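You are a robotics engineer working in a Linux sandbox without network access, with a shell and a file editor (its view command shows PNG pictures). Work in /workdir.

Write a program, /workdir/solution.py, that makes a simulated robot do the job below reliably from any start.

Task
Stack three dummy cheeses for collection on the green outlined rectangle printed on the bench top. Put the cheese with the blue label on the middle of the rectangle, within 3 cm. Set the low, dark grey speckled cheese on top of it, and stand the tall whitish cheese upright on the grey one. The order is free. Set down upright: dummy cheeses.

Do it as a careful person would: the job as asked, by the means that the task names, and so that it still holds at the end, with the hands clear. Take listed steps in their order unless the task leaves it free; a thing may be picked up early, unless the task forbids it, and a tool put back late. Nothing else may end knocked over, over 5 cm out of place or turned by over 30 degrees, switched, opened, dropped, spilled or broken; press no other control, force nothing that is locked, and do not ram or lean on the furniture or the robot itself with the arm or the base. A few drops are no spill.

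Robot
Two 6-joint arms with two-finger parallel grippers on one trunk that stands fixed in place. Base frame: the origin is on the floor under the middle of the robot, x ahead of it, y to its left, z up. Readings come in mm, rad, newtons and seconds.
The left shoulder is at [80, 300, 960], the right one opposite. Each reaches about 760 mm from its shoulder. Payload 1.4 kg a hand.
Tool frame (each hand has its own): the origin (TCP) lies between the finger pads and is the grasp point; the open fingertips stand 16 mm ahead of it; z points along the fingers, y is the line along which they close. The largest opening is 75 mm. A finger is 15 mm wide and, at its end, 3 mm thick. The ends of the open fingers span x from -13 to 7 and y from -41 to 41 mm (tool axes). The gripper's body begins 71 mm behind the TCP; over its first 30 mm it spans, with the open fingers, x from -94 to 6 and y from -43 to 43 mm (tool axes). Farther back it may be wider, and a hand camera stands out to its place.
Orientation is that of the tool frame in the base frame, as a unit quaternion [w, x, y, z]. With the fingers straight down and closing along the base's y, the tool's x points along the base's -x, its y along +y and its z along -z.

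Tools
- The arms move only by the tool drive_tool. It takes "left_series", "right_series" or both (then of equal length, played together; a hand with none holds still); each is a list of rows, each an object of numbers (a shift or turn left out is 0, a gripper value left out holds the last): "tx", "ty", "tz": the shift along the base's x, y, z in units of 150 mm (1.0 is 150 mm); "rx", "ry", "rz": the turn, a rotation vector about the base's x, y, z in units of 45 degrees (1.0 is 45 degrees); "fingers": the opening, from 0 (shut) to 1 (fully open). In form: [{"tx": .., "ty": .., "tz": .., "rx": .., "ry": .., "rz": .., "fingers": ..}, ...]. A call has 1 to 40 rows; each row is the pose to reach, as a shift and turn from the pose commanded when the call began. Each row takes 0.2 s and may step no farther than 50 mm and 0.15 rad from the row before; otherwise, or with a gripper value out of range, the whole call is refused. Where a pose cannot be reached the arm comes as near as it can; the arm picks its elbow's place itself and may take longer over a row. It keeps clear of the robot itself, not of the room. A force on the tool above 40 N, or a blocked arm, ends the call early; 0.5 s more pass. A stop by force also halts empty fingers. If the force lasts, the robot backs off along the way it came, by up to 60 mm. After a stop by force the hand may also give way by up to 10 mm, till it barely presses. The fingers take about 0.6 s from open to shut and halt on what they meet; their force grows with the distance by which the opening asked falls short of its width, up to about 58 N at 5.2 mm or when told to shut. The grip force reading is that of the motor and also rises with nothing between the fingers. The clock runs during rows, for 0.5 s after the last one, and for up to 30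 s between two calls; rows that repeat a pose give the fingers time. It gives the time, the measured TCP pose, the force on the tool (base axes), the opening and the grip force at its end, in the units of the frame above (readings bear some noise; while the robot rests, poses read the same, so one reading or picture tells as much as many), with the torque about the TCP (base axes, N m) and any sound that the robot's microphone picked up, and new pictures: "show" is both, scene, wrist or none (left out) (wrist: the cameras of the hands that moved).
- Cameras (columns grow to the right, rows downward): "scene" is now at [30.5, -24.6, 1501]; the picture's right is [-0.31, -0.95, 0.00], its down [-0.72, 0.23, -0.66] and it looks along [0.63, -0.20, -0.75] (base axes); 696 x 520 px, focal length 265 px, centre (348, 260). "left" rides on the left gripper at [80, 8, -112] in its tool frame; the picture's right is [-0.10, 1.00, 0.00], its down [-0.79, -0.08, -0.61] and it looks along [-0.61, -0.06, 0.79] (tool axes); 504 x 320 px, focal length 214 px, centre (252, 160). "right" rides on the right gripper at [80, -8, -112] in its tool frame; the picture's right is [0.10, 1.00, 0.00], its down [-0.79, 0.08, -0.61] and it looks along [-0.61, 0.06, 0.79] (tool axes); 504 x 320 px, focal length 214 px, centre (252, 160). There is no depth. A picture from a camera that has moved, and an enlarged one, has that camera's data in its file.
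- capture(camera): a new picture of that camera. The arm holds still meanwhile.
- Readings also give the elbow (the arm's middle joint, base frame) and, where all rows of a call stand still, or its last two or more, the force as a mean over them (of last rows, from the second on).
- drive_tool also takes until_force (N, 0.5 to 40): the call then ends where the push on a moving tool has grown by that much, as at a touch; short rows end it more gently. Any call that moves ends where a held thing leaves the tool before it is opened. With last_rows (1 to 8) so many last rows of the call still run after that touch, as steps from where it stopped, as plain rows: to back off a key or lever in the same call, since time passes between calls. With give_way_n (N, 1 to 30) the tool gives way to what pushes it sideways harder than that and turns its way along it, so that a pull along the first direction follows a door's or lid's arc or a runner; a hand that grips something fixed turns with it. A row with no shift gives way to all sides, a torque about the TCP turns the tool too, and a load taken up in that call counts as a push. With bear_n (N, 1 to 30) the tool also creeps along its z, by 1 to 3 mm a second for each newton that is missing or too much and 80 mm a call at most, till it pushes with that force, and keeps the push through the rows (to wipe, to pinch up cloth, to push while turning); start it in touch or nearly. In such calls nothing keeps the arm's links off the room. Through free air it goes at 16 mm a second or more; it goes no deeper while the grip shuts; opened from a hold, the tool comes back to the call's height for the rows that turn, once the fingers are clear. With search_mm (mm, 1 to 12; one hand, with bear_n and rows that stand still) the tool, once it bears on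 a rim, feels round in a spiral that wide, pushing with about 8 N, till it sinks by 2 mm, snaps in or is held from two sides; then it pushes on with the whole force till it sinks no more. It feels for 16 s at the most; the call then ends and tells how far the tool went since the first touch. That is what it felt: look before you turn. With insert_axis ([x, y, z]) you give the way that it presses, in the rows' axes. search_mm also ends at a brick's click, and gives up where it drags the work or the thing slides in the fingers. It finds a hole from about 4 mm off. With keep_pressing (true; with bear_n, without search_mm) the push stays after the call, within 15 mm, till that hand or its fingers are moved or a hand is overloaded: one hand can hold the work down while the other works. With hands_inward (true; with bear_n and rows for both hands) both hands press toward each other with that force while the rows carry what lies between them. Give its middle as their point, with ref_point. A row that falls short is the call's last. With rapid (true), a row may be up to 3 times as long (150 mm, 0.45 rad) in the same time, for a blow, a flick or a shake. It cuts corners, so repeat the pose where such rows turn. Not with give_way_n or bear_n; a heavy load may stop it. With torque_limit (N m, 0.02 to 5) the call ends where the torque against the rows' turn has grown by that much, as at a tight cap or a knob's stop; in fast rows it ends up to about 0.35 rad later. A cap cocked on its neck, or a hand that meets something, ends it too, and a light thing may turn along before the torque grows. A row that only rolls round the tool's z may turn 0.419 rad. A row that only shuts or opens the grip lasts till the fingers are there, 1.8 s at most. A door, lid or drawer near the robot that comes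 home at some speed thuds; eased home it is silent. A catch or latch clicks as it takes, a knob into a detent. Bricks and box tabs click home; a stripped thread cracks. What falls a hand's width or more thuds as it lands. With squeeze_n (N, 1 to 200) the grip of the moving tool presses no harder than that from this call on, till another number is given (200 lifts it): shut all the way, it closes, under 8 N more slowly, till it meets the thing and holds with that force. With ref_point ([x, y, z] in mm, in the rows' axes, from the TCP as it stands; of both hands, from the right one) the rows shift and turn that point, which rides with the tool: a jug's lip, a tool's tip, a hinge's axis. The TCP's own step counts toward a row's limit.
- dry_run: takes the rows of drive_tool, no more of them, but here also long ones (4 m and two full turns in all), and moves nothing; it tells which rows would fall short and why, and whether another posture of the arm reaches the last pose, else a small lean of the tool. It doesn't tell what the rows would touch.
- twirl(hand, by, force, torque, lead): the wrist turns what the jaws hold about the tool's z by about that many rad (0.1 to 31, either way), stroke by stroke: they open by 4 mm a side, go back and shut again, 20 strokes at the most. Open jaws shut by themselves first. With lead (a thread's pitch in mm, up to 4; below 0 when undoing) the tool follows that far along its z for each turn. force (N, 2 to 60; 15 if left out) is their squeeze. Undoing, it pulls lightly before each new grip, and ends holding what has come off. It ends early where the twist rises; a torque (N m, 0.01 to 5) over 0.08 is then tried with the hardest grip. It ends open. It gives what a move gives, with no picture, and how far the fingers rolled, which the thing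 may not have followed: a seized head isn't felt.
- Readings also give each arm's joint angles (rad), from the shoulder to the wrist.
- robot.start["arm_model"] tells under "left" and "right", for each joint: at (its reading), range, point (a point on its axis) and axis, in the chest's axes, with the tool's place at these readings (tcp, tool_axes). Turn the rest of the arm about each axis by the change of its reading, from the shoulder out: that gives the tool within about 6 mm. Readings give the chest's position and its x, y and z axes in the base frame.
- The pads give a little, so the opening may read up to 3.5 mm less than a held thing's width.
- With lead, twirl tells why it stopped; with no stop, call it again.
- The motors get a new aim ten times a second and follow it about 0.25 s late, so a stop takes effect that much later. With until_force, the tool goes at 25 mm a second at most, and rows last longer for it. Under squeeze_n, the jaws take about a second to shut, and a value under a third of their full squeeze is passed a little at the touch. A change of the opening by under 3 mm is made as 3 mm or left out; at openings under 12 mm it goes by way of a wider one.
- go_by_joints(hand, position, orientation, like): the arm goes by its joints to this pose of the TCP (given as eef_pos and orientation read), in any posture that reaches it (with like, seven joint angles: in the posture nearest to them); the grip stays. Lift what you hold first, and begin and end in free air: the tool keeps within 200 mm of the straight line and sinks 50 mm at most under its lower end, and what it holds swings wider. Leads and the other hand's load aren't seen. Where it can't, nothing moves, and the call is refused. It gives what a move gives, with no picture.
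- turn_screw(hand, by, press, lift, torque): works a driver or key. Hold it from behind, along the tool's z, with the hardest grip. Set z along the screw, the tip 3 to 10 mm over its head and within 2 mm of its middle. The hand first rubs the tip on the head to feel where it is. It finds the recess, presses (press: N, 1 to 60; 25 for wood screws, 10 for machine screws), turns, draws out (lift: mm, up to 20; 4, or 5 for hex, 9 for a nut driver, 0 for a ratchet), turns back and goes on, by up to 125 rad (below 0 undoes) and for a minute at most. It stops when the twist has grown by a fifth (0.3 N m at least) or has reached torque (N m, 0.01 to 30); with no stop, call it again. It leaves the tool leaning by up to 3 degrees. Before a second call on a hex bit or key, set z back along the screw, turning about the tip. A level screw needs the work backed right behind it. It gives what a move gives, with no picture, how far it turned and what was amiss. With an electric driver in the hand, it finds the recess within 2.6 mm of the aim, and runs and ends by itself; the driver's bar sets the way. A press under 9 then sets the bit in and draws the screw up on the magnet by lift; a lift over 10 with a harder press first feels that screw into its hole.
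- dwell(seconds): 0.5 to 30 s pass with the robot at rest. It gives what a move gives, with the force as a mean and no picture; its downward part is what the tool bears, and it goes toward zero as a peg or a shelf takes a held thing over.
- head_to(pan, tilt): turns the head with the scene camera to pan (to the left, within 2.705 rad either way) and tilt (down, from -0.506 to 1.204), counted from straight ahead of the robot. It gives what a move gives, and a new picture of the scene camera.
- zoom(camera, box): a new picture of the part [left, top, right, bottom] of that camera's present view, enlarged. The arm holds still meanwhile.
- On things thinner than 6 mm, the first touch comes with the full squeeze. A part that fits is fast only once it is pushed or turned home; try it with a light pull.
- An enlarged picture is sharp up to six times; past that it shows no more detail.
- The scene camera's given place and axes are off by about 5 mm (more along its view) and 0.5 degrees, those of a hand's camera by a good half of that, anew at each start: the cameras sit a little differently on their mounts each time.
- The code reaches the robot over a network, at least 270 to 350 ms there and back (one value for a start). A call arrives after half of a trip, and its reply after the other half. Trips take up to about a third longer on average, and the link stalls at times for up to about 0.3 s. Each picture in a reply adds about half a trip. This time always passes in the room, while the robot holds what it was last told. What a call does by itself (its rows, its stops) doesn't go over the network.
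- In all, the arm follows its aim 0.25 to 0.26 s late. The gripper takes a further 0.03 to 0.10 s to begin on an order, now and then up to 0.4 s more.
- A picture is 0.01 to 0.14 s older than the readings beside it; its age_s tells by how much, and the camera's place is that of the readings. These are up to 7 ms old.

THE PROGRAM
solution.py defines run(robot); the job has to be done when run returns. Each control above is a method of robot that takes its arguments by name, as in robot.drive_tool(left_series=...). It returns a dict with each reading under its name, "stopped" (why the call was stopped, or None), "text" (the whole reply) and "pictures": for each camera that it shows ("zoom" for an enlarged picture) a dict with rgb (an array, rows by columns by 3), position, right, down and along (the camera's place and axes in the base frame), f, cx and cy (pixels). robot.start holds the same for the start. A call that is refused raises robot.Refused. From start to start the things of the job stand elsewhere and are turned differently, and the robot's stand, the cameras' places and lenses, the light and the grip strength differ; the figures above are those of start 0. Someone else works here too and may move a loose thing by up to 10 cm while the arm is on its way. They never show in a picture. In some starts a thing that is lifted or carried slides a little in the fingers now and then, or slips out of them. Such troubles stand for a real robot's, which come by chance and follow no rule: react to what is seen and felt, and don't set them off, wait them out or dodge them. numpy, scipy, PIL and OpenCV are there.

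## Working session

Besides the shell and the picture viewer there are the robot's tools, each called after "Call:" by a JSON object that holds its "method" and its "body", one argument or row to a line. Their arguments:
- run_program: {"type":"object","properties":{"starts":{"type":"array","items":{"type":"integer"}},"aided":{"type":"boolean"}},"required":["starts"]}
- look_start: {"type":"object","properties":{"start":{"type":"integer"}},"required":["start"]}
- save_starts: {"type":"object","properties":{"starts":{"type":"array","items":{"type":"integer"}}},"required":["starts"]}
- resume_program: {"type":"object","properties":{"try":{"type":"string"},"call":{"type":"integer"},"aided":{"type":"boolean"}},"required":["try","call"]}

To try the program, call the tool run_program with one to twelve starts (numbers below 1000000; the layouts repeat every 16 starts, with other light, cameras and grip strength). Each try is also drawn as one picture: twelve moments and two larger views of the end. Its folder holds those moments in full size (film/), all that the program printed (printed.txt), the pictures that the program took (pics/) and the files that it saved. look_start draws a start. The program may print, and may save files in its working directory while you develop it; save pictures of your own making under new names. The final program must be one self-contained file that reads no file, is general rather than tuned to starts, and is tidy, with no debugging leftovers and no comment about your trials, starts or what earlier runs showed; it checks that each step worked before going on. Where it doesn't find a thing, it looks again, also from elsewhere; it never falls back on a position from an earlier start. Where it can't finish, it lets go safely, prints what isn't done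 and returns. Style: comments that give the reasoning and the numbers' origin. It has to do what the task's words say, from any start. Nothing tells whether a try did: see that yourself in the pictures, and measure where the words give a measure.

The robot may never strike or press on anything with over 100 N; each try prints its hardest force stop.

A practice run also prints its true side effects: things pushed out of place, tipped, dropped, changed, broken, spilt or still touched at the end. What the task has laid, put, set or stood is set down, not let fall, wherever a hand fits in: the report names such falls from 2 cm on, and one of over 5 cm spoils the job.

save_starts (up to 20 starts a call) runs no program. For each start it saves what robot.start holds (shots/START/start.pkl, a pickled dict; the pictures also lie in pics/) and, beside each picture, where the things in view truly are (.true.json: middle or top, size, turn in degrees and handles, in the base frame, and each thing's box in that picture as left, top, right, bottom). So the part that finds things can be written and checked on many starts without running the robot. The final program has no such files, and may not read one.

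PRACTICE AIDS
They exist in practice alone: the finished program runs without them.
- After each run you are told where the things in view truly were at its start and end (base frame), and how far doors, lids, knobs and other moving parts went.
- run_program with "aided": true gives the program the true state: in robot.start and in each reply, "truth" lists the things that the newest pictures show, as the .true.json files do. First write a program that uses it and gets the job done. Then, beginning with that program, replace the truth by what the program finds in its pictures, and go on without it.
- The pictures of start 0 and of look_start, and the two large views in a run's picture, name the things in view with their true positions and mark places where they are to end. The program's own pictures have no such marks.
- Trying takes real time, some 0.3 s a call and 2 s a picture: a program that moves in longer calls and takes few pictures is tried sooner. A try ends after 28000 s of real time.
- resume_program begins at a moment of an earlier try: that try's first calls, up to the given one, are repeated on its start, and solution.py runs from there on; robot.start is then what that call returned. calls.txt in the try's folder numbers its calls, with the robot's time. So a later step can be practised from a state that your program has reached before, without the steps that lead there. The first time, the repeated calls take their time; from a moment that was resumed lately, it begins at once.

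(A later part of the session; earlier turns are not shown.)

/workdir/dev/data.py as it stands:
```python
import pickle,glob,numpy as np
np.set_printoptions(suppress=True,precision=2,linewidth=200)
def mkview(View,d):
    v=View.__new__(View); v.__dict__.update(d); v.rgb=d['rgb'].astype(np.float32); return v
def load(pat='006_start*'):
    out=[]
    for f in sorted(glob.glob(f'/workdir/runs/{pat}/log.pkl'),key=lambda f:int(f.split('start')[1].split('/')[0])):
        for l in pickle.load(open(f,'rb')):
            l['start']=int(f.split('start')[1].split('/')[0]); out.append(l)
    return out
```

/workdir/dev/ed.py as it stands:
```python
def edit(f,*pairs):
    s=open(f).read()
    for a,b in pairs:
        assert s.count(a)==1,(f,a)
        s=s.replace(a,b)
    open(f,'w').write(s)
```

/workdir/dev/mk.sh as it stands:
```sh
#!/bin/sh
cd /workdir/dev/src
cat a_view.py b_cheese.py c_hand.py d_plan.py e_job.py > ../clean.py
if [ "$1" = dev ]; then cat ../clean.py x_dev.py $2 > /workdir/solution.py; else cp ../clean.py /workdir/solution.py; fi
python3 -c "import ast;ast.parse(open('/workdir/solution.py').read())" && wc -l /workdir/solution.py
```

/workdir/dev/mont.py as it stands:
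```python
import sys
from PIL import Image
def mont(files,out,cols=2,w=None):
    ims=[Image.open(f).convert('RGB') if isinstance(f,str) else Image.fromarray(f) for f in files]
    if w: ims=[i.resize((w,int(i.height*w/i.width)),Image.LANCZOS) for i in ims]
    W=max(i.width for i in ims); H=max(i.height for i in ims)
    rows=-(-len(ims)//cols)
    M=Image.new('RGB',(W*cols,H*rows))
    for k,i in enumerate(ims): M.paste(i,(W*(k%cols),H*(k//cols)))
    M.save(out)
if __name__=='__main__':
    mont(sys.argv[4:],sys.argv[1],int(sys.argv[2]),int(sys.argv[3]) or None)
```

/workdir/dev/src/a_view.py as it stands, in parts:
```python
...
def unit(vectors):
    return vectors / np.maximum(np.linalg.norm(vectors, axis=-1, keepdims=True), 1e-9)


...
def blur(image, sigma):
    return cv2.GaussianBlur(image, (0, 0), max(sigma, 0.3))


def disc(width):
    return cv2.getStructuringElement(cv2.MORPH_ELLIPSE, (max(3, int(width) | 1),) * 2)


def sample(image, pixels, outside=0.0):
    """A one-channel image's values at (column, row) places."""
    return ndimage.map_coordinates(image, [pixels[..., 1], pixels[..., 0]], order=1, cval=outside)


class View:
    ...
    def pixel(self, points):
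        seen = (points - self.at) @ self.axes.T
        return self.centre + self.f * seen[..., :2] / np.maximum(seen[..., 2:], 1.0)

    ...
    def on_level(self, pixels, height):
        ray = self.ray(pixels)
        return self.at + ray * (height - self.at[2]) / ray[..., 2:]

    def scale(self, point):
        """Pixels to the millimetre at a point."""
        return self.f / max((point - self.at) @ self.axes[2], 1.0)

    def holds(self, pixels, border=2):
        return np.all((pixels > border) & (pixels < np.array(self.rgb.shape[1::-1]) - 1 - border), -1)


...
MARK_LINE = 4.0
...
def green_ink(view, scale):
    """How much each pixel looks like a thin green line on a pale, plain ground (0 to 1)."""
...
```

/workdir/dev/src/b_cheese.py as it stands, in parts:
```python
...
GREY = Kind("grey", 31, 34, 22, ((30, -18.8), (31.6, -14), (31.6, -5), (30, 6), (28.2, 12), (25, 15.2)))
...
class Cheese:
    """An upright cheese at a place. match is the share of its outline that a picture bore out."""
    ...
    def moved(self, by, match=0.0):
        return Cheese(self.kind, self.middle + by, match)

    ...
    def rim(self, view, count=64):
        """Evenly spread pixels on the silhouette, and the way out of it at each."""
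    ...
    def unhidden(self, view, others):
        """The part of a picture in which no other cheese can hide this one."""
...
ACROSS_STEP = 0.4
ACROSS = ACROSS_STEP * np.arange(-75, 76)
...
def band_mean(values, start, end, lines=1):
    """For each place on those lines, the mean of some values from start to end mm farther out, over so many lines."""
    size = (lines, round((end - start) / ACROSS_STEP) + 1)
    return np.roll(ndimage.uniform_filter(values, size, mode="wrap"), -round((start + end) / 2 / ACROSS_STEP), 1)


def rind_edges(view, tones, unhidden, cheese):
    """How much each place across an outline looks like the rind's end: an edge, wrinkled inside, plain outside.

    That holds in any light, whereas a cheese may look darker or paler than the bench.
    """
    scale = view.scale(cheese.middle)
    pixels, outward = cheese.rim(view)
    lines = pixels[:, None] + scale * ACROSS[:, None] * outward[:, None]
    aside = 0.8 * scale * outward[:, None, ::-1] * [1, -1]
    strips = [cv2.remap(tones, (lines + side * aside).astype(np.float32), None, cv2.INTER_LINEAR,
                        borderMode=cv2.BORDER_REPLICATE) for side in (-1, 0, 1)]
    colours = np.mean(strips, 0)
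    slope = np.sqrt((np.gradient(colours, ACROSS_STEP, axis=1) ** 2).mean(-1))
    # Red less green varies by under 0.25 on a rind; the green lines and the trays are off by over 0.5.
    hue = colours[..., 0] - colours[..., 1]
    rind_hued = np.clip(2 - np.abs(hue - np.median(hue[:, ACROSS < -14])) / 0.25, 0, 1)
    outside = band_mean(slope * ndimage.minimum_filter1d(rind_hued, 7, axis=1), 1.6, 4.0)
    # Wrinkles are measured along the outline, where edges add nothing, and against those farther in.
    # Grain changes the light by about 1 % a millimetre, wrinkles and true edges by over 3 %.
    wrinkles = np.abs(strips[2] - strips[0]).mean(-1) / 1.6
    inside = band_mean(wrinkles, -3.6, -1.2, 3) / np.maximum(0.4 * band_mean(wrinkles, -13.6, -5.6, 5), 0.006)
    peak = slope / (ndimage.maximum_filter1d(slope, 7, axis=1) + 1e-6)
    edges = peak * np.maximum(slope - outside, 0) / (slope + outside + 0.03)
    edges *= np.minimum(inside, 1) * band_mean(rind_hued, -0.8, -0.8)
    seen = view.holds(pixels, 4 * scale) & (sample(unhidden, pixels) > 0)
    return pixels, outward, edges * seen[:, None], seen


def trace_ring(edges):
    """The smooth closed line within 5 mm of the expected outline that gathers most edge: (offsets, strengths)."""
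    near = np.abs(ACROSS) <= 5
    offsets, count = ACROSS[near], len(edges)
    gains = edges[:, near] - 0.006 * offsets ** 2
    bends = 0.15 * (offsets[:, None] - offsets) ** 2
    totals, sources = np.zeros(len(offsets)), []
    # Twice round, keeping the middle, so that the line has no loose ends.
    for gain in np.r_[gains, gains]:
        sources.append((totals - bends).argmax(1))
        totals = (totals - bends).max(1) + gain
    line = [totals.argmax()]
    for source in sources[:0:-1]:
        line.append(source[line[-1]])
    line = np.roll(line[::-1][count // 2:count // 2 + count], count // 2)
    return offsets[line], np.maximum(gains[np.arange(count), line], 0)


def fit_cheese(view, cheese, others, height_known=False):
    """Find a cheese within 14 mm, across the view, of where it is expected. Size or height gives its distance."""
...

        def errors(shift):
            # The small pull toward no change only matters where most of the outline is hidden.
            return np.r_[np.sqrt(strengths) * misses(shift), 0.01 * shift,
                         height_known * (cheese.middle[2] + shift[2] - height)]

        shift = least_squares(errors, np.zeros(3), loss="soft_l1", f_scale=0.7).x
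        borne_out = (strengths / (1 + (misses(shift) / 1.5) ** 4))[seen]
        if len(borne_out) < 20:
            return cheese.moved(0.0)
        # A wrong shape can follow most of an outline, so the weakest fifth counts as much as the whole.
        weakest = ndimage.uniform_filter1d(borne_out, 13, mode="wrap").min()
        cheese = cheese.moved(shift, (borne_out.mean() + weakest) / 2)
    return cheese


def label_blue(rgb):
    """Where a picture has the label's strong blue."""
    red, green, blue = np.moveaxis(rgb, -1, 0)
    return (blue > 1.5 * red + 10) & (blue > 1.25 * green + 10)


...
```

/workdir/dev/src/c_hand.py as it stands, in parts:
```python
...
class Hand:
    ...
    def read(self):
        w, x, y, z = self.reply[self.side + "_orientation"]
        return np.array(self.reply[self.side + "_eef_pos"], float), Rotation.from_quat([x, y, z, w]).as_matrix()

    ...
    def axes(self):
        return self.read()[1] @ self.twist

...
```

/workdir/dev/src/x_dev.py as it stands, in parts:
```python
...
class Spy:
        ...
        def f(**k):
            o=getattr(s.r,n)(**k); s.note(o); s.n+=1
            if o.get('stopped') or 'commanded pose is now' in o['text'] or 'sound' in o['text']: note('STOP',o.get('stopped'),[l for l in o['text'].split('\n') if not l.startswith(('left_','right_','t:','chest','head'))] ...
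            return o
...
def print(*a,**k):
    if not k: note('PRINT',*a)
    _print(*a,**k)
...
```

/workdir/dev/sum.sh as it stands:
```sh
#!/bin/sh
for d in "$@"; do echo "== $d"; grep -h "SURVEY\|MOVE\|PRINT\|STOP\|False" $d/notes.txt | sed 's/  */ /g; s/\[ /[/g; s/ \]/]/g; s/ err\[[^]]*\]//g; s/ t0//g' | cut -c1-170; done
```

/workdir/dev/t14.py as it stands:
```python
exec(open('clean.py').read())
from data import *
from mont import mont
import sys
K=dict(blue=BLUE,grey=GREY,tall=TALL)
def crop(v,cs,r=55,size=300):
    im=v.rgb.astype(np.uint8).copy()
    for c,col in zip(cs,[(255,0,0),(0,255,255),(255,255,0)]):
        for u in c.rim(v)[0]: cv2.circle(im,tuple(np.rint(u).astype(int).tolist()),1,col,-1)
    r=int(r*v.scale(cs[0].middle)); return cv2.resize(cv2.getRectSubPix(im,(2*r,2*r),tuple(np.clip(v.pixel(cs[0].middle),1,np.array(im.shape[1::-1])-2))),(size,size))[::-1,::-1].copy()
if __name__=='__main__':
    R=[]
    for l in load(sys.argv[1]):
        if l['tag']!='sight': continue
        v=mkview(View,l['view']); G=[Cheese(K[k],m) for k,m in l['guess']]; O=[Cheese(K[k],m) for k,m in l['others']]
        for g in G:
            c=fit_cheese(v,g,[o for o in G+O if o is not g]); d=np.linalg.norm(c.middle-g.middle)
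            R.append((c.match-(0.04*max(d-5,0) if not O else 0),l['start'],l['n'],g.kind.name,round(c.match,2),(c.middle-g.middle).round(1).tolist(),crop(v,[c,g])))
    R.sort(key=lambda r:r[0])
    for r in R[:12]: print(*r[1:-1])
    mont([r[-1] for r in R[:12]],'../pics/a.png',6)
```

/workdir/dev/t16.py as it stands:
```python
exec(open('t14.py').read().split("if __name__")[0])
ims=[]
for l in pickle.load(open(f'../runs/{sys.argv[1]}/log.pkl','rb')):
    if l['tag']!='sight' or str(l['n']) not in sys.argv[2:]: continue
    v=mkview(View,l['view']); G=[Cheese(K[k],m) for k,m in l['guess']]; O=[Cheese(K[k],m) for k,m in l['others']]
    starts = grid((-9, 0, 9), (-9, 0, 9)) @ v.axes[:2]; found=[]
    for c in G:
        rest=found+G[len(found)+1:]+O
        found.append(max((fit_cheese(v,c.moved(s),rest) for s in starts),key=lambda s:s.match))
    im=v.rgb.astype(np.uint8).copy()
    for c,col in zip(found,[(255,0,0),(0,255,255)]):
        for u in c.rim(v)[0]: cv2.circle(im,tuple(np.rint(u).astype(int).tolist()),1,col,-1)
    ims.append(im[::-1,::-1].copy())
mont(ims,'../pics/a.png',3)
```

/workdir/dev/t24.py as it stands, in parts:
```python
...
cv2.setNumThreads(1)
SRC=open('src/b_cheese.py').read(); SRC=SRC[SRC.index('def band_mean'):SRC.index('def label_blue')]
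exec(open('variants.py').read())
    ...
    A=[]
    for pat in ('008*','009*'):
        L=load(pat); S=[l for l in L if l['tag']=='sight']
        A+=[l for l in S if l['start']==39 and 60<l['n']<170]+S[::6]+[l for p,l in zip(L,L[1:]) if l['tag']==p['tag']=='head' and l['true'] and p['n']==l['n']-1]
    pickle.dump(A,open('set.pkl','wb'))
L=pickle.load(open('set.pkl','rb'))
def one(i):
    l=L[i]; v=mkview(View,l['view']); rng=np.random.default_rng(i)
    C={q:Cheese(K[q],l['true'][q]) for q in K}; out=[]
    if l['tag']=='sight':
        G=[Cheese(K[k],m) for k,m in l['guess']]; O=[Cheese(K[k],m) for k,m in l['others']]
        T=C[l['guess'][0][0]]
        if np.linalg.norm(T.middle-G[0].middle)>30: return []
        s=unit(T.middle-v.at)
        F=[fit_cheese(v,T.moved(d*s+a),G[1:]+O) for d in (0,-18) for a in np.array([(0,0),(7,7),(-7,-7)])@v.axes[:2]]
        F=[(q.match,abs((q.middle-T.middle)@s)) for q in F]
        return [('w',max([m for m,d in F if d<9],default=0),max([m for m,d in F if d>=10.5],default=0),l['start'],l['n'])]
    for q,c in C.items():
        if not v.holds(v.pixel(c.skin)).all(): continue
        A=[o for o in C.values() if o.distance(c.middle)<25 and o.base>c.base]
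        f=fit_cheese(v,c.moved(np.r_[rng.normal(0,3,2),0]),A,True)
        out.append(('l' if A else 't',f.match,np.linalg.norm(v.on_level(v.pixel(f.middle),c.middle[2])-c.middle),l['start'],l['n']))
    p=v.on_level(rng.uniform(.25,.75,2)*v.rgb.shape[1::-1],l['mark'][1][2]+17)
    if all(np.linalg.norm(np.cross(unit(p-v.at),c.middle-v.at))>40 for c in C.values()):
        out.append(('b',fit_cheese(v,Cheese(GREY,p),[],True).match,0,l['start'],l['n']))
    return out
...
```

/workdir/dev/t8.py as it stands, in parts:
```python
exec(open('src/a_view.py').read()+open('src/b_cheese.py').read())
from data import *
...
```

```bash
cd /workdir; dev/sum.sh runs/014_start17 | cut -c1-150; grep -B1 "not where" runs/014_start17/notes.txt | grep sight | sed 's/  */ /g'
```

```text
== runs/014_start17
21 SURVEY 7 tall [-47.8 64.9 63.] q0.29| grey [-48.4 72.6 17.] q0.24| blue [2.4 3.9 18.] q0.33|
21 MOVE tall right [575.1 -48.6 992.9] [26. 46.] [562.9 -193.5 958.9] [12. 46.] reach [54.1 123.2]
26 PRINT Looking again, because the tall cheese is not where it was.
31 SURVEY 12 blue [2.6 4. 18.] q0.32| grey [-15.1 62.3 17.] q0.59| tall [-36.5 280.7 29.] q0.49|
31 MOVE grey right [607.8 -51.2 945.9] [-15.6 50.] [625.5 -109.5 981.9] [18.6 50.] reach [33.1 56.1]
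36 PRINT Looking again, because the grey cheese is not where it was.
41 SURVEY 17 grey [-15.2 62.4 17.] q0.60| blue [2.6 3.9 18.] q0.29| tall [-36.4 280.8 29.] q0.49|
41 MOVE grey right [607.7 -51.2 945.9] [-15.6 50.] [625.4 -109.7 981.9] [18.6 50.] reach [33.2 56.2]
51 STOP stopped in row 6 (right hand): the held thing left the tool; the commanded pose is now the measured one ["right joints allow a turn about the 
51 PRINT Looking again, because a move was stopped in row 6 (right hand): the held thing left the tool.
56 SURVEY 23 blue [11.1 -0.7 18.] q0.33| tall [-49.9 61.2 63.] q0.23| grey [-48.5 72.6 17.] q0.27|
56 MOVE tall right [573. -52.3 992.9] [25.8 52.] [582.9 66.5 958.9] [35. 52.] reach [82.3 34.8]
58 PRINT Looking again, because the tall cheese is not where it was.
63 SURVEY 28 blue [11.1 -0.7 18.] q0.32| grey [-19.2 58.4 17.] q0.56| tall [-36.5 280.8 29.] q0.49|
63 MOVE grey right [603.6 -55.1 945.9] [-25.8 52.] [582.9 -13.5 945.9] [28.7 52.] reach [22.6 79.4]
74 STOP stopped in row 5 (right hand): the held thing left the tool; the commanded pose is now the measured one ["right joints allow a turn about the 
74 PRINT Looking again, because a move was stopped in row 5 (right hand): the held thing left the tool.
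79 SURVEY 33 tall [-48.4 67.9 63.] q0.25| grey [-48.3 72.5 17.] q0.27| blue [11.1 -0.5 18.] q0.38|
79 MOVE tall right [574.5 -45.7 992.9] [26.3 52.] [582.9 66.5 958.9] [35. 52.] reach [78.6 34.8]
81 PRINT Looking again, because the tall cheese is not where it was.
85 SURVEY 37 tall [-48.5 68.2 63.] q0.25| grey [-48.5 72.9 17.] q0.24| blue [11.9 -0.7 18.] q0.30|
85 MOVE tall right [574.4 -45.3 992.9] [26.3 52.] [582.9 66.5 958.9] [35. 52.] reach [78.5 34.8]
87 PRINT Looking again, because the tall cheese is not where it was.
91 SURVEY 42 tall [-48.4 68.2 63.] q0.23| grey [-48.7 72.3 17.] q0.23| blue [12.4 -0.6 18.] q0.29|
91 MOVE tall right [574.5 -45.3 992.9] [26.3 52.] [582.9 66.5 958.9] [35. 52.] reach [78.4 34.8]
93 PRINT Looking again, because the tall cheese is not where it was.
98 SURVEY 47 blue [11.9 -0.7 18.] q0.31| grey [-17. 66.1 17.] q0.53| tall [-36.4 280.7 29.] q0.47|
98 MOVE grey right [605.9 -47.4 945.9] [-15.2 52.] [634.8 -114.2 981.9] [17.9 52.] reach [39.8 57.8]
124 SURVEY 56 grey [12.9 -0.3 53.] q0.52| blue [11.3 -0.9 18.] q0.61| tall [-36.4 280.8 29.] q0.50|
124 MOVE tall left [586.5 167.3 958.9] [-14.1 46.] [582.9 66.5 958.9] [-24.1 46.] reach [80.3 54.3]
150 SURVEY 64 grey [13. -0.4 53.] q0.51| blue [11.3 -1. 18.] q0.60| tall [-40.1 183.7 29.] q0.46|
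150 MOVE tall right [582.8 70.2 958.9] [35.3 52.] [635.9 -113.9 1028.9] [17.9 52.] reach [32.9 33.8]
162 STOP stopped in row 5 (right hand): the held thing left the tool; the commanded pose is now the measured one ["right joints allow a turn about the
162 PRINT Looking again, because a move was stopped in row 5 (right hand): the held thing left the tool.
168 SURVEY 71 grey [13.1 -0.4 53.] q0.51| blue [11.3 -0.9 18.] q0.63| tall [-21.7 108.6 29.] q0.45|
168 MOVE tall right [601.2 -4.9 958.9] [28.6 52.] [636. -113.9 1028.9] [17.9 52.] reach [55.7 33.7]
192 SURVEY 81 tall [14.4 -0.7 99.] q0.56| grey [13.8 -0.5 53.] q0.48| blue [11.2 -0.8 18.] q0.62|
26 sight tall q0.21 vs guess [-7.2 6.6 12.1] vs true [-116.9 -196.7 38.1] vs tcp [ 28.7 6.5 -20. ] tilt 0
36 sight grey q0.32 vs guess [ 2.8 8.4 -13.3] vs true [ -0.9 8.6 -16.2] vs tcp [ 40.2 10.6 -43.6] tilt 0
58 sight tall q0.29 vs guess [ 6.2 -14. -19.7] vs true [ -99.4 -206.1 14.3] vs tcp [ 87.6 -10. -90. ] tilt 0
81 sight tall q0.28 vs guess [ 8.4 -13.6 -20.6] vs true [ -95.1 -199.2 13.4] vs tcp [ 91.9 -10.2 -90.3] tilt 0
87 sight tall q0.28 vs guess [ 10.1 -13.7 -21.7] vs true [ -93.2 -199. 12.3] vs tcp [ 94.2 -9.8 -89.9] tilt 0
93 sight tall q0.28 vs guess [ 9. -13.8 -20.9] vs true [ -93.6 -199.4 13.1] vs tcp [ 92.8 -9.7 -89.7] tilt 0
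```

```bash
cd /workdir/dev; grep sight ../runs/014_start17/notes.txt | sed 's/  */ /g' | awk '$1<110' | cut -c1-110; python3 t16.py 014_start17 23 33 36 43 46 65
```

```text
23 sight tall q0.30 vs guess [ -6. -15. -7.6] vs true [-109.1 -204.1 26.4] vs tcp [ 72.2 -12. -84.9] tilt 0
26 sight tall q0.21 vs guess [-7.2 6.6 12.1] vs true [-116.9 -196.7 38.1] vs tcp [ 28.7 6.5 -20. ] tilt 0
33 sight grey q0.48 vs guess [-4.6 -0. -2.5] vs true [-4.8 0.2 -2.5] vs tcp [ 74.4 4. -75.1] tilt 0
36 sight grey q0.32 vs guess [ 2.8 8.4 -13.3] vs true [ -0.9 8.6 -16.2] vs tcp [ 40.2 10.6 -43.6] tilt 0
43 sight grey q0.46 vs guess [-4.9 -0.3 -2.1] vs true [-5.1 -0. -2.1] vs tcp [ 74.1 2.6 -75.6] tilt 0
46 sight grey q0.51 vs guess [ 4.8 -2.9 2.1] vs true [ 0.9 -2.9 -0.4] vs tcp [ 41.6 -1.6 -29.9] tilt 0
58 sight tall q0.29 vs guess [ 6.2 -14. -19.7] vs true [ -99.4 -206.1 14.3] vs tcp [ 87.6 -10. -90. ] tilt 0
65 sight grey q0.51 vs guess [-9.9 -2.1 -2.7] vs true [-9.3 -1.4 -2.7] vs tcp [ 68.6 -1.6 -73.5] tilt 0
68 sight grey q0.44 vs guess [ 5.7 -1.6 1.5] vs true [-0.9 -3. -2.1] vs tcp [ 41.7 -2.1 -38.3] tilt 0
81 sight tall q0.28 vs guess [ 8.4 -13.6 -20.6] vs true [ -95.1 -199.2 13.4] vs tcp [ 91.9 -10.2 -90.3] tilt 0
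87 sight tall q0.28 vs guess [ 10.1 -13.7 -21.7] vs true [ -93.2 -199. 12.3] vs tcp [ 94.2 -9.8 -89.9] tilt 0
93 sight tall q0.28 vs guess [ 9. -13.8 -20.9] vs true [ -93.6 -199.4 13.1] vs tcp [ 92.8 -9.7 -89.7] tilt 0
100 sight grey q0.54 vs guess [-6.6 -0.2 -0.4] vs true [-6.6 -0. -0.4] vs tcp [ 72.7 2.1 -71.6] tilt 0
103 sight grey q0.34 vs guess [ 3.5 -3.1 1.8] vs true [-1.2 -3.1 0.8] vs tcp [ 40.5 -1.9 -29.6] tilt 0
109 sight grey q0.62 vs guess [ 3.9 -0.9 3.1] vs true [ 3. -2.8 3.1] vs tcp [ 3.9 -0.9 -1.9] tilt 0
```

View /workdir/pics/a.png

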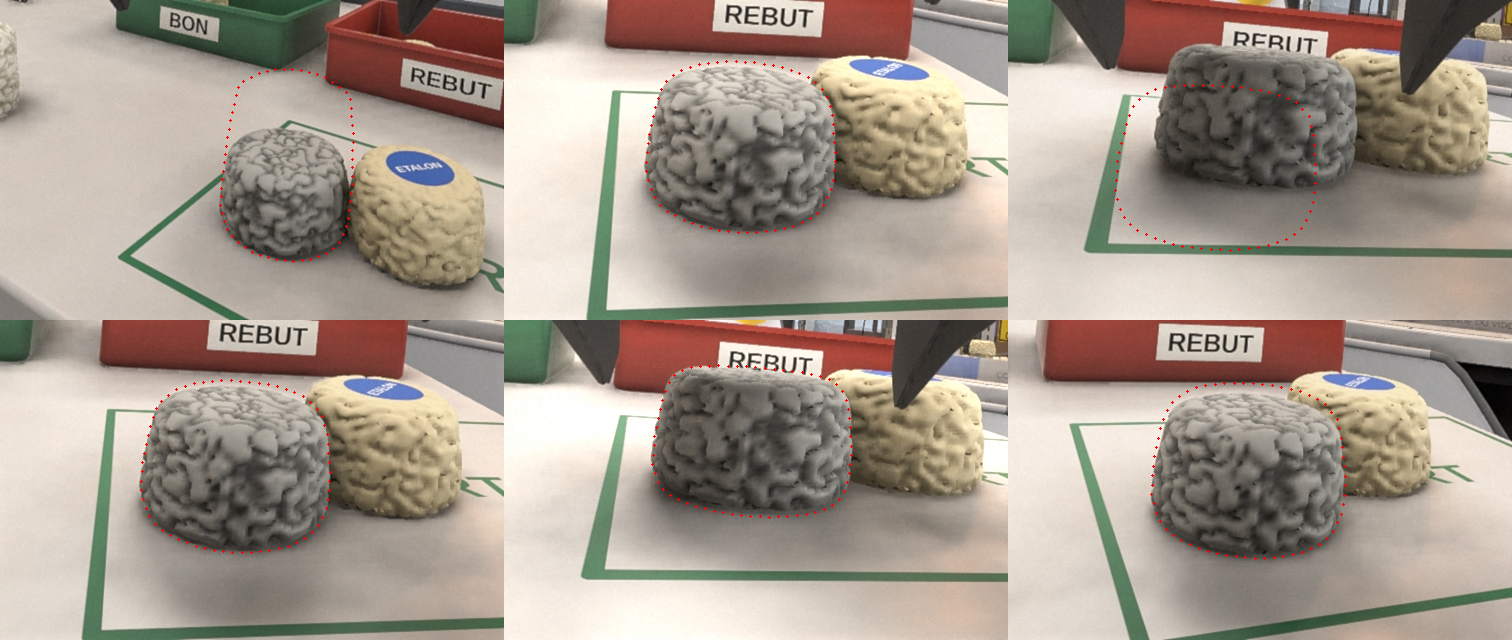

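```bash
cd /workdir/dev; cat > t27.py <<'E'
exec(open('t14.py').read().split("if __name__")[0])
def erase(view,scale):
    light=np.log(view.rgb+15)
    ground=cv2.morphologyEx(blur(light,1.5),cv2.MORPH_CLOSE,disc(3*MARK_LINE*scale))
    red,green,_=np.moveaxis(ground-light,-1,0)
    g=blur(red-green,1.5)/(blur(np.abs(red),1.5)+0.05)
    m=cv2.dilate((g>0.13).astype(np.uint8),disc(5))
    return m,cv2.inpaint(view.rgb.astype(np.uint8),m,2,cv2.INPAINT_TELEA)
ims=[]
for run,ns in (('014_start17',(36,65,21)),('009_start39',(61,78)),('008_start14',(133,))):
  for l in pickle.load(open(f'../runs/{run}/log.pkl','rb')):
    if l['n'] not in ns: continue
    v=mkview(View,l['view']); m,o=erase(v,v.scale(l['true']['grey']))
    ims.append(cv2.resize(o[::-1,::-1].copy() if l['tag']=='sight' else o,(504,340)))
mont(ims,'../pics/a.png',3)
E
python3 t27.py
```

```text
(no output)
```

View /workdir/pics/a.png

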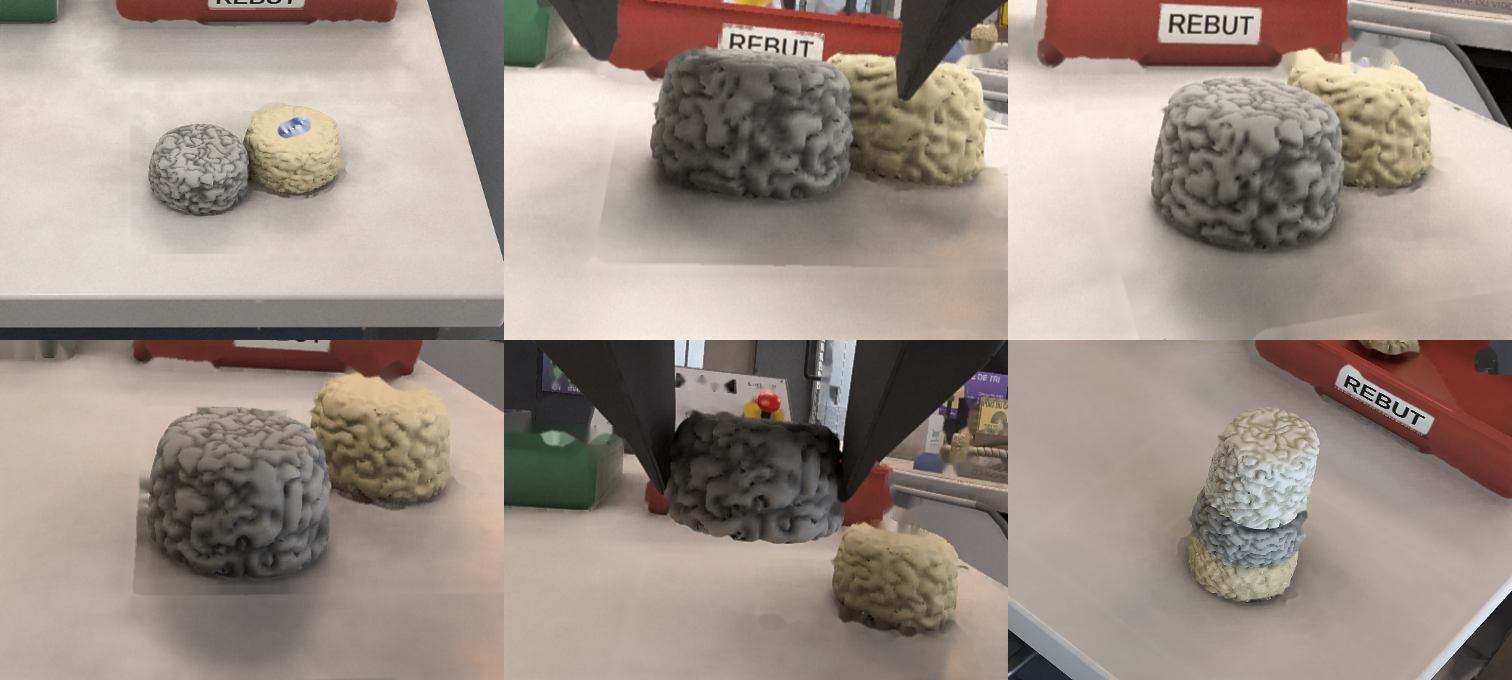

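```bash
cd /workdir/dev; python3 - <<'E'
from ed import edit
s=open('src/b_cheese.py').read()
a=s.index('def rind_edges'); b=s.index('def trace_ring')
s=s[:a]+'''def rind_edges(view, tones, usable, cheese):
    """How much each place across an outline looks like the rind's end: an edge, wrinkled inside, plain outside.

    That holds in any light, whereas a cheese may look darker or paler than the bench.
    """
    scale = view.scale(cheese.middle)
    pixels, outward = cheese.rim(view)
    lines = pixels[:, None] + scale * ACROSS[:, None] * outward[:, None]
    aside = 0.8 * scale * outward[:, None, ::-1] * [1, -1]
    strips = [cv2.remap(tones, (lines + side * aside).astype(np.float32), None, cv2.INTER_LINEAR,
                        borderMode=cv2.BORDER_REPLICATE) for side in (-1, 0, 1)]
    colours = np.mean(strips, 0)
    unprinted = 1 - sample(view.printed(scale), lines)
    slope = unprinted * np.sqrt((np.gradient(colours, ACROSS_STEP, axis=1) ** 2).mean(-1))
    hue = colours[..., 0] - colours[..., 1]
    rind_hued = np.clip(2 - np.abs(hue - np.median(hue[:, ACROSS < -14])) / 0.25, 0, 1)
    outside = band_mean(slope, 1.6, 4.0)
    wrinkles = unprinted * np.abs(strips[2] - strips[0]).mean(-1) / 1.6
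    inside = band_mean(slope, -6.4, -1.6) / 0.015
    peak = slope / (ndimage.maximum_filter1d(slope, 7, axis=1) + 1e-6)
    edges = peak * np.maximum(slope - outside, 0) / (slope + outside + 0.03)
    edges *= np.minimum(inside, 1) #GATE
    seen = view.holds(pixels, 4 * scale) & (sample(usable, pixels) > 0) & (unprinted[:, len(ACROSS) // 2] > 0)
    return pixels, outward, edges * seen[:, None], seen


'''+s[b:]
s=s.replace('len(borne_out) < 20','len(borne_out) < 16')
open('src/b_cheese.py','w').write(s)
edit('src/a_view.py',('''    def holds(self, pixels''','''    def printed(self, scale):
        if not hasattr(self, "ink"):
            self.ink = cv2.dilate(np.uint8(green_ink(self, 1.5 * scale) > 0.15) * ~label_blue(self.rgb), disc(5))
        return self.ink

    def holds(self, pixels'''))
edit('t24.py',("for pat in ('008*','009*'):","for pat in ('008*','009*','014*'):"),("if l['start']==39 and 60<l['n']<170]","if l['start']==39 and 60<l['n']<170 or pat=='014*' and l['n']<125]"),
("        if np.linalg.norm(T.middle-G[0].middle)>30: return []\n","""        st=np.array([(0,0),(9,9),(-9,-9),(9,-9),(-9,9)])@v.axes[:2]
        if np.linalg.norm(T.middle-G[0].middle)>30: return [('f',max(fit_cheese(v,G[0].moved(a),G[1:]+O).match for a in st),0,l['start'],l['n'])]
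        X=[fit_cheese(v,T.moved(3*a),G[1:]+O) for a in st[1:]]; out=[('f',max([x.match for x in X if np.linalg.norm(np.cross(x.middle-T.middle,unit(T.middle-v.at)))>14],default=0),0,l['start'],l['n'])]
"""),("        return [('w',","        return out+[('w',"),
("rng.normal(0,3,2),0]),A,True)","rng.normal(0,3,2),0]),A,bool(A))"),("Cheese(GREY,p),[],True)","Cheese(GREY,p),[])"),
("np.linalg.norm(v.on_level(v.pixel(f.middle),c.middle[2])-c.middle)","np.linalg.norm(v.on_level(v.pixel(f.middle),c.middle[2])-c.middle) if A else abs(f.middle[2]-c.middle[2])"),
("'| top'","'false',np.percentile(g('f',1),[90,99,100]),'| top'"))
E
rm set.pkl; ./mk.sh dev; cat > variants.py <<'E'
G=('#GATE','* band_mean(rind_hued, -0.8, -0.8)')
I='band_mean(slope, -6.4, -1.6) / 0.015'
T=(I,'band_mean(wrinkles, -3.6, -1.2, 3) / np.maximum(0.4 * band_mean(wrinkles, -13.6, -5.6, 5), 0.01)')
TG=lambda r:(I,f'band_mean(wrinkles, -3.6, -1.2, 3) / max({r} * np.median(wrinkles[:,ACROSS<-5]), 0.008)')
RG=(I,'band_mean(slope, -4.4, -1.2, 3) / max(.6*np.median(slope[:,ACROSS<-5]),.015)')
V={'old':[('unprinted = 1 -','unprinted = 1 - 0*')],'ink':[],'inkG':[G],'inkT':[T],'inkTG6':[TG(.6)],'inkTG6G':[TG(.6),G],'inkRG':[RG]}
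E
export OMP_NUM_THREADS=1 OPENBLAS_NUM_THREADS=1; time python3 t24.py
```

```text
1223 /workdir/solution.py
old | wrist [0.   0.27 0.5 ] bad [0.36 0.5 ] margin [-0.5  -0.14] false [0.38 0.48 0.51] | top [0.35 0.39 0.5 ] dz [ 8. 45.] | low [0.   0.35 0.48] dz [ 3. 27.] | bare [0.15 0.25]
[(26, 79), (4, 126), (26, 128), (28, 109), (26, 99), (29, 115)] [(25, 21), (17, 331), (17, 136), (17, 30), (17, 272), (17, 81)]
ink | wrist [0.   0.29 0.51] bad [0.39 0.45] margin [-0.41 -0.06] false [0.44 0.48 0.52] | top [0.13 0.29 0.49] dz [13. 33.] | low [0.   0.   0.42] dz [ 5. 19.] | bare [0.14 0.25]
[(24, 120), (20, 125), (4, 181), (22, 120), (4, 126), (25, 113)] [(30, 22), (4, 21), (30, 21), (14, 74), (14, 22), (4, 21)]
inkG | wrist [0.   0.23 0.49] bad [0.3  0.41] margin [-0.41 -0.02] false [0.33 0.44 0.48] | top [0.13 0.29 0.49] dz [13. 33.] | low [0.   0.   0.42] dz [13. 23.] | bare [0.1  0.18]
[(24, 120), (25, 113), (20, 125), (4, 181), (22, 120), (4, 126)] [(30, 22), (4, 21), (30, 21), (14, 74), (14, 22), (14, 106)]
inkT | wrist [0.09 0.27 0.52] bad [0.35 0.41] margin [-0.12 -0.03] false [0.4  0.47 0.53] | top [0.14 0.26 0.48] dz [13. 44.] | low [0.   0.   0.43] dz [ 7. 19.] | bare [0.14 0.26]
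[(2, 109), (4, 109), (20, 125), (4, 181), (19, 78), (4, 83)] [(24, 22), (30, 22), (14, 22), (14, 74), (4, 21), (30, 47)]
inkTG6 | wrist [0.18 0.29 0.5 ] bad [0.36 0.41] margin [-0.05 -0.03] false [0.45 0.49 0.53] | top [0.13 0.26 0.47] dz [13. 31.] | low [0.   0.   0.41] dz [ 9. 19.] | bare [0.15 0.26]
[(2, 109), (2, 78), (20, 125), (19, 78), (4, 83), (4, 181)] [(24, 22), (30, 21), (14, 22), (4, 21), (4, 33), (4, 21)]
inkTG6G | wrist [0.16 0.29 0.47] bad [0.3  0.35] margin [-0.05  0.01] false [0.34 0.47 0.49] | top [0.13 0.26 0.47] dz [13. 31.] | low [0.   0.   0.41] dz [10. 21.] | bare [0.12 0.2 ]
[(2, 109), (2, 78), (20, 125), (19, 78), (4, 83), (4, 181)] [(24, 22), (30, 21), (14, 22), (4, 21), (4, 33), (4, 21)]
inkRG | wrist [0.   0.33 0.52] bad [0.38 0.46] margin [-0.42 -0.02] false [0.45 0.49 0.53] | top [0.15 0.3  0.49] dz [12. 25.] | low [0.   0.   0.42] dz [ 9. 19.] | bare [0.14 0.26]
[(24, 120), (4, 109), (20, 125), (4, 181), (4, 83), (8, 80)] [(30, 22), (4, 21), (14, 22), (4, 21), (30, 21), (8, 49)]
real	8m30.736s
user	13m38.909s
sys	0m32.925s
```

```bash
cd /workdir/dev; python3 - <<'E'
from ed import edit
s=open('src/a_view.py').read()
a=s.index('    def printed'); b=s.index('    def holds'); open('src/a_view.py','w').write(s[:a]+s[b:])
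edit('src/b_cheese.py',('''    unprinted = 1 - sample(view.printed(scale), lines)
    slope = unprinted * ''','    slope = '),('wrinkles = unprinted * ','wrinkles = '),
('outside = band_mean(slope,','outside = band_mean(slope * ndimage.minimum_filter1d(rind_hued, 7, axis=1),'),
('band_mean(slope, -6.4, -1.6) / 0.015','band_mean(wrinkles, -3.6, -1.2, 3) / np.maximum(0.6 * band_mean(wrinkles, -13.6, -5.6, 5), 0.01)'),
('#GATE','* band_mean(rind_hued, -0.8, -0.8)'),(' & (unprinted[:, len(ACROSS) // 2] > 0)',''),('< 16:','< 20:'),('tones, usable, cheese','tones, unhidden, cheese'),('sample(usable','sample(unhidden'))
E
./mk.sh dev; git init -q . 2>/dev/null; git add src; git -c user.name=a -c user.email=a@b commit -qm og
cat > t28.py <<'E'
exec(open('t14.py').read().split("if __name__")[0])
L=[l for l in pickle.load(open('set.pkl','rb'))]
def rmap(v,scale):
    light=np.log(v.rgb+15)
    d,r=np.gradient(scale*blur(light.mean(-1),max(.8,.35*scale)))
    xx,yy,xy=(blur(p,1.5*scale) for p in (r*r,d*d,r*d))
    return np.sqrt(np.maximum((xx+yy)/2-np.hypot((xx-yy)/2,xy),0))
R=[]
for l in [l for l in L if l['tag']=='sight'][::2]:
    v=mkview(View,l['view']); G=[Cheese(K[k],m) for k,m in l['guess']]; O=[Cheese(K[k],m) for k,m in l['others']]; T=Cheese(G[0].kind,l['true'][l['guess'][0][0]])
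    if np.linalg.norm(T.middle-G[0].middle)>30: continue
    X=[fit_cheese(v,T.moved(3*a),G[1:]+O) for a in np.array([(9,9),(-9,-9),(9,-9),(-9,9)])@v.axes[:2]]
    X=[x for x in X if np.linalg.norm(np.cross(x.middle-T.middle,unit(T.middle-v.at)))>14]
    if X: R.append((max(X,key=lambda x:x.match),l,T))
R.sort(key=lambda r:-r[0].match); ims=[]
print([round(float(r[0].match),2) for r in R[:20]])
for x,l,T in R[:6]:
    v=mkview(View,l['view']); im=l['view']['rgb'].copy()
    for u in x.rim(v)[0]: cv2.circle(im,tuple(np.rint(u).astype(int).tolist()),2,(255,0,0),-1)
    w=np.clip((np.log10(rmap(v,v.scale(T.middle))+1e-5)+2.7)/1.7,0,1)
    ims+=[cv2.resize(im[::-1,::-1].copy(),(378,240)),cv2.resize(cv2.applyColorMap(np.uint8(w*255),cv2.COLORMAP_JET)[::-1,::-1,::-1].copy(),(378,240))]
mont(ims,'../pics/a.png',4)
E
python3 t28.py
```

```text
1217 /workdir/solution.py
[0.33, 0.33, 0.32, 0.32, 0.3, 0.3, 0.29, 0.28, 0.27, 0.27, 0.27, 0.26, 0.26, 0.26, 0.26, 0.26, 0.26, 0.25, 0.24, 0.24]bash: git: command not found
bash: git: command not found
```

View /workdir/pics/a.png

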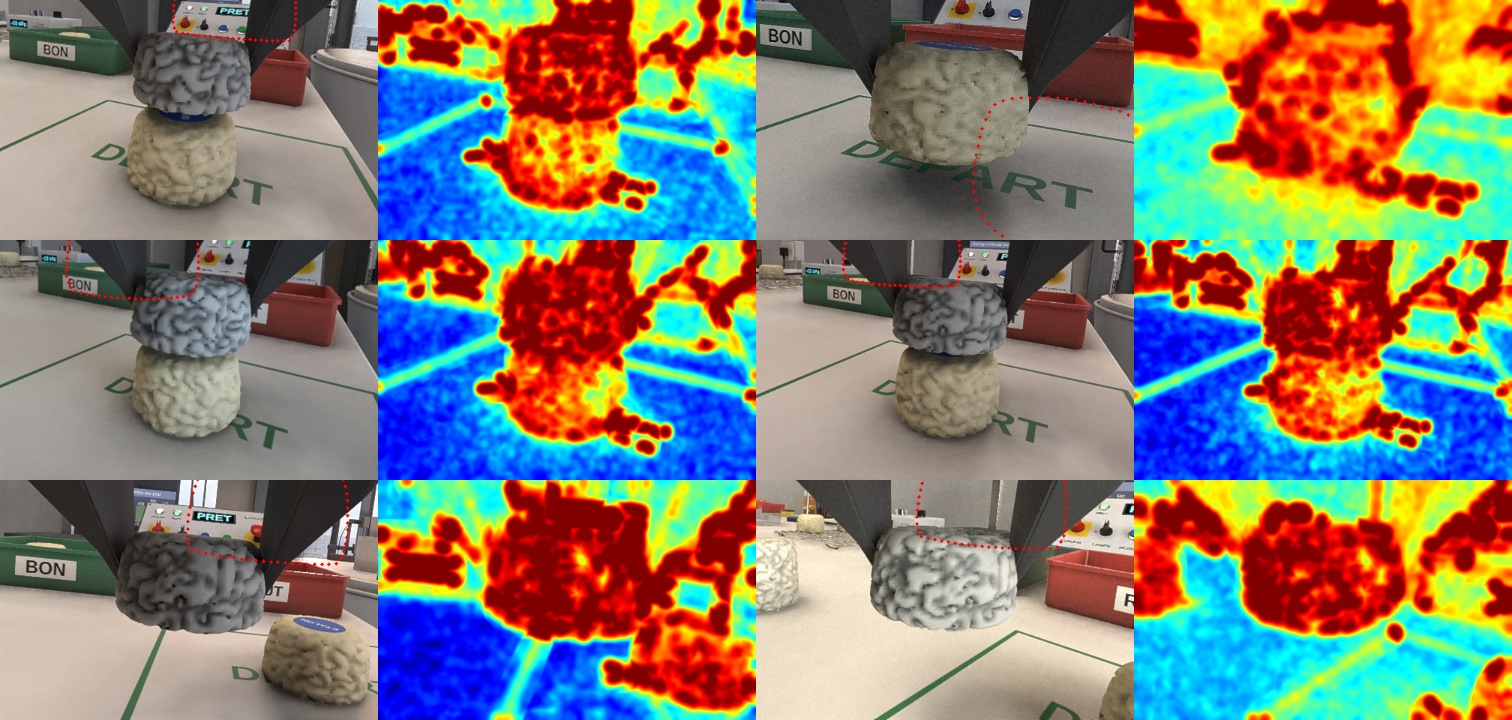

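```bash
cd /workdir/dev; cp -r src src_og; python3 - <<'E'
from ed import edit
edit('t24.py',("unit(T.middle-v.at)))>14]","unit(T.middle-v.at)))>14 and v.holds(x.rim(v)[0]).mean()>.75]"),("L=pickle.load(open('set.pkl','rb'))","L=pickle.load(open('set.pkl','rb')); L=[l for i,l in enumerate(L) if l['start'] in (39,17,14,26) or i%2]"))
E
cat > variants.py <<'E'
I='band_mean(wrinkles, -3.6, -1.2, 3) / np.maximum(0.6 * band_mean(wrinkles, -13.6, -5.6, 5), 0.01)'
def M(sig,at,r,keep):
  return [('    unhidden = cheese.unhidden(view, others)\n',f'''    unhidden = cheese.unhidden(view, others)
    if not hasattr(view,'W'):
        d,r=np.gradient(scale*tones.mean(-1))
        xx,yy,xy=(blur(p,{sig}*scale) for p in (r*r,d*d,r*d))
        view.W=np.sqrt(np.maximum((xx+yy)/2-np.hypot((xx-yy)/2,xy),0)).astype(np.float32)
'''),('    inside = '+I,f'''    W=sample(view.W,lines)
    inside = np.clip(2*band_mean(W,{at},{at},3)/max({r}*np.median(W[:,ACROSS<-5]),.007)-1,0,1)'''+(f'*np.minimum({I},1)' if keep else ''))]
V={'og':[],'glob':[(I,'band_mean(wrinkles, -3.6, -1.2, 3) / max(.6 * np.median(wrinkles[:,ACROSS<-5]), 0.01)')],'M1':M(1,-2.4,.4,0),'M1k':M(1.5,-4,.3,1),'M2':M(.8,-2,.5,0)}
E
export OMP_NUM_THREADS=1 OPENBLAS_NUM_THREADS=1; time python3 t24.py | grep -v '^\['
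```

```text
og | wrist [0.25 0.33 0.51] bad [0.27 0.38] margin [-0.08  0.09] false [0.26 0.28 0.28] | top [0.26 0.26 0.46] dz [10. 12.] | low [0.27 0.35 0.51] dz [3. 3.] | bare [0.13 0.2 ]
glob | wrist [0.34 0.39 0.52] bad [0.28 0.37] margin [0.01 0.13] false [0.27 0.33 0.36] | top [0.31 0.34 0.49] dz [ 8. 13.] | low [0.29 0.33 0.48] dz [3. 3.] | bare [0.14 0.2 ]
M1 | wrist [0.34 0.43 0.53] bad [0.29 0.35] margin [0.05 0.19] false [0.25 0.34 0.36] | top [0.35 0.38 0.52] dz [ 8. 14.] | low [0.28 0.38 0.54] dz [3. 3.] | bare [0.14 0.22]
M1k | wrist [0.25 0.33 0.51] bad [0.26 0.38] margin [-0.08  0.09] false [0.2  0.27 0.29] | top [0.26 0.26 0.46] dz [10. 11.] | low [0.27 0.35 0.51] dz [3. 3.] | bare [0.12 0.2 ]
M2 | wrist [0.34 0.4  0.53] bad [0.27 0.37] margin [-0.03  0.18] false [0.24 0.34 0.36] | top [0.34 0.37 0.51] dz [ 8. 13.] | low [0.28 0.38 0.54] dz [3. 3.] | bare [0.14 0.22]
real	2m25.899s
user	3m41.040s
sys	0m13.836s
```

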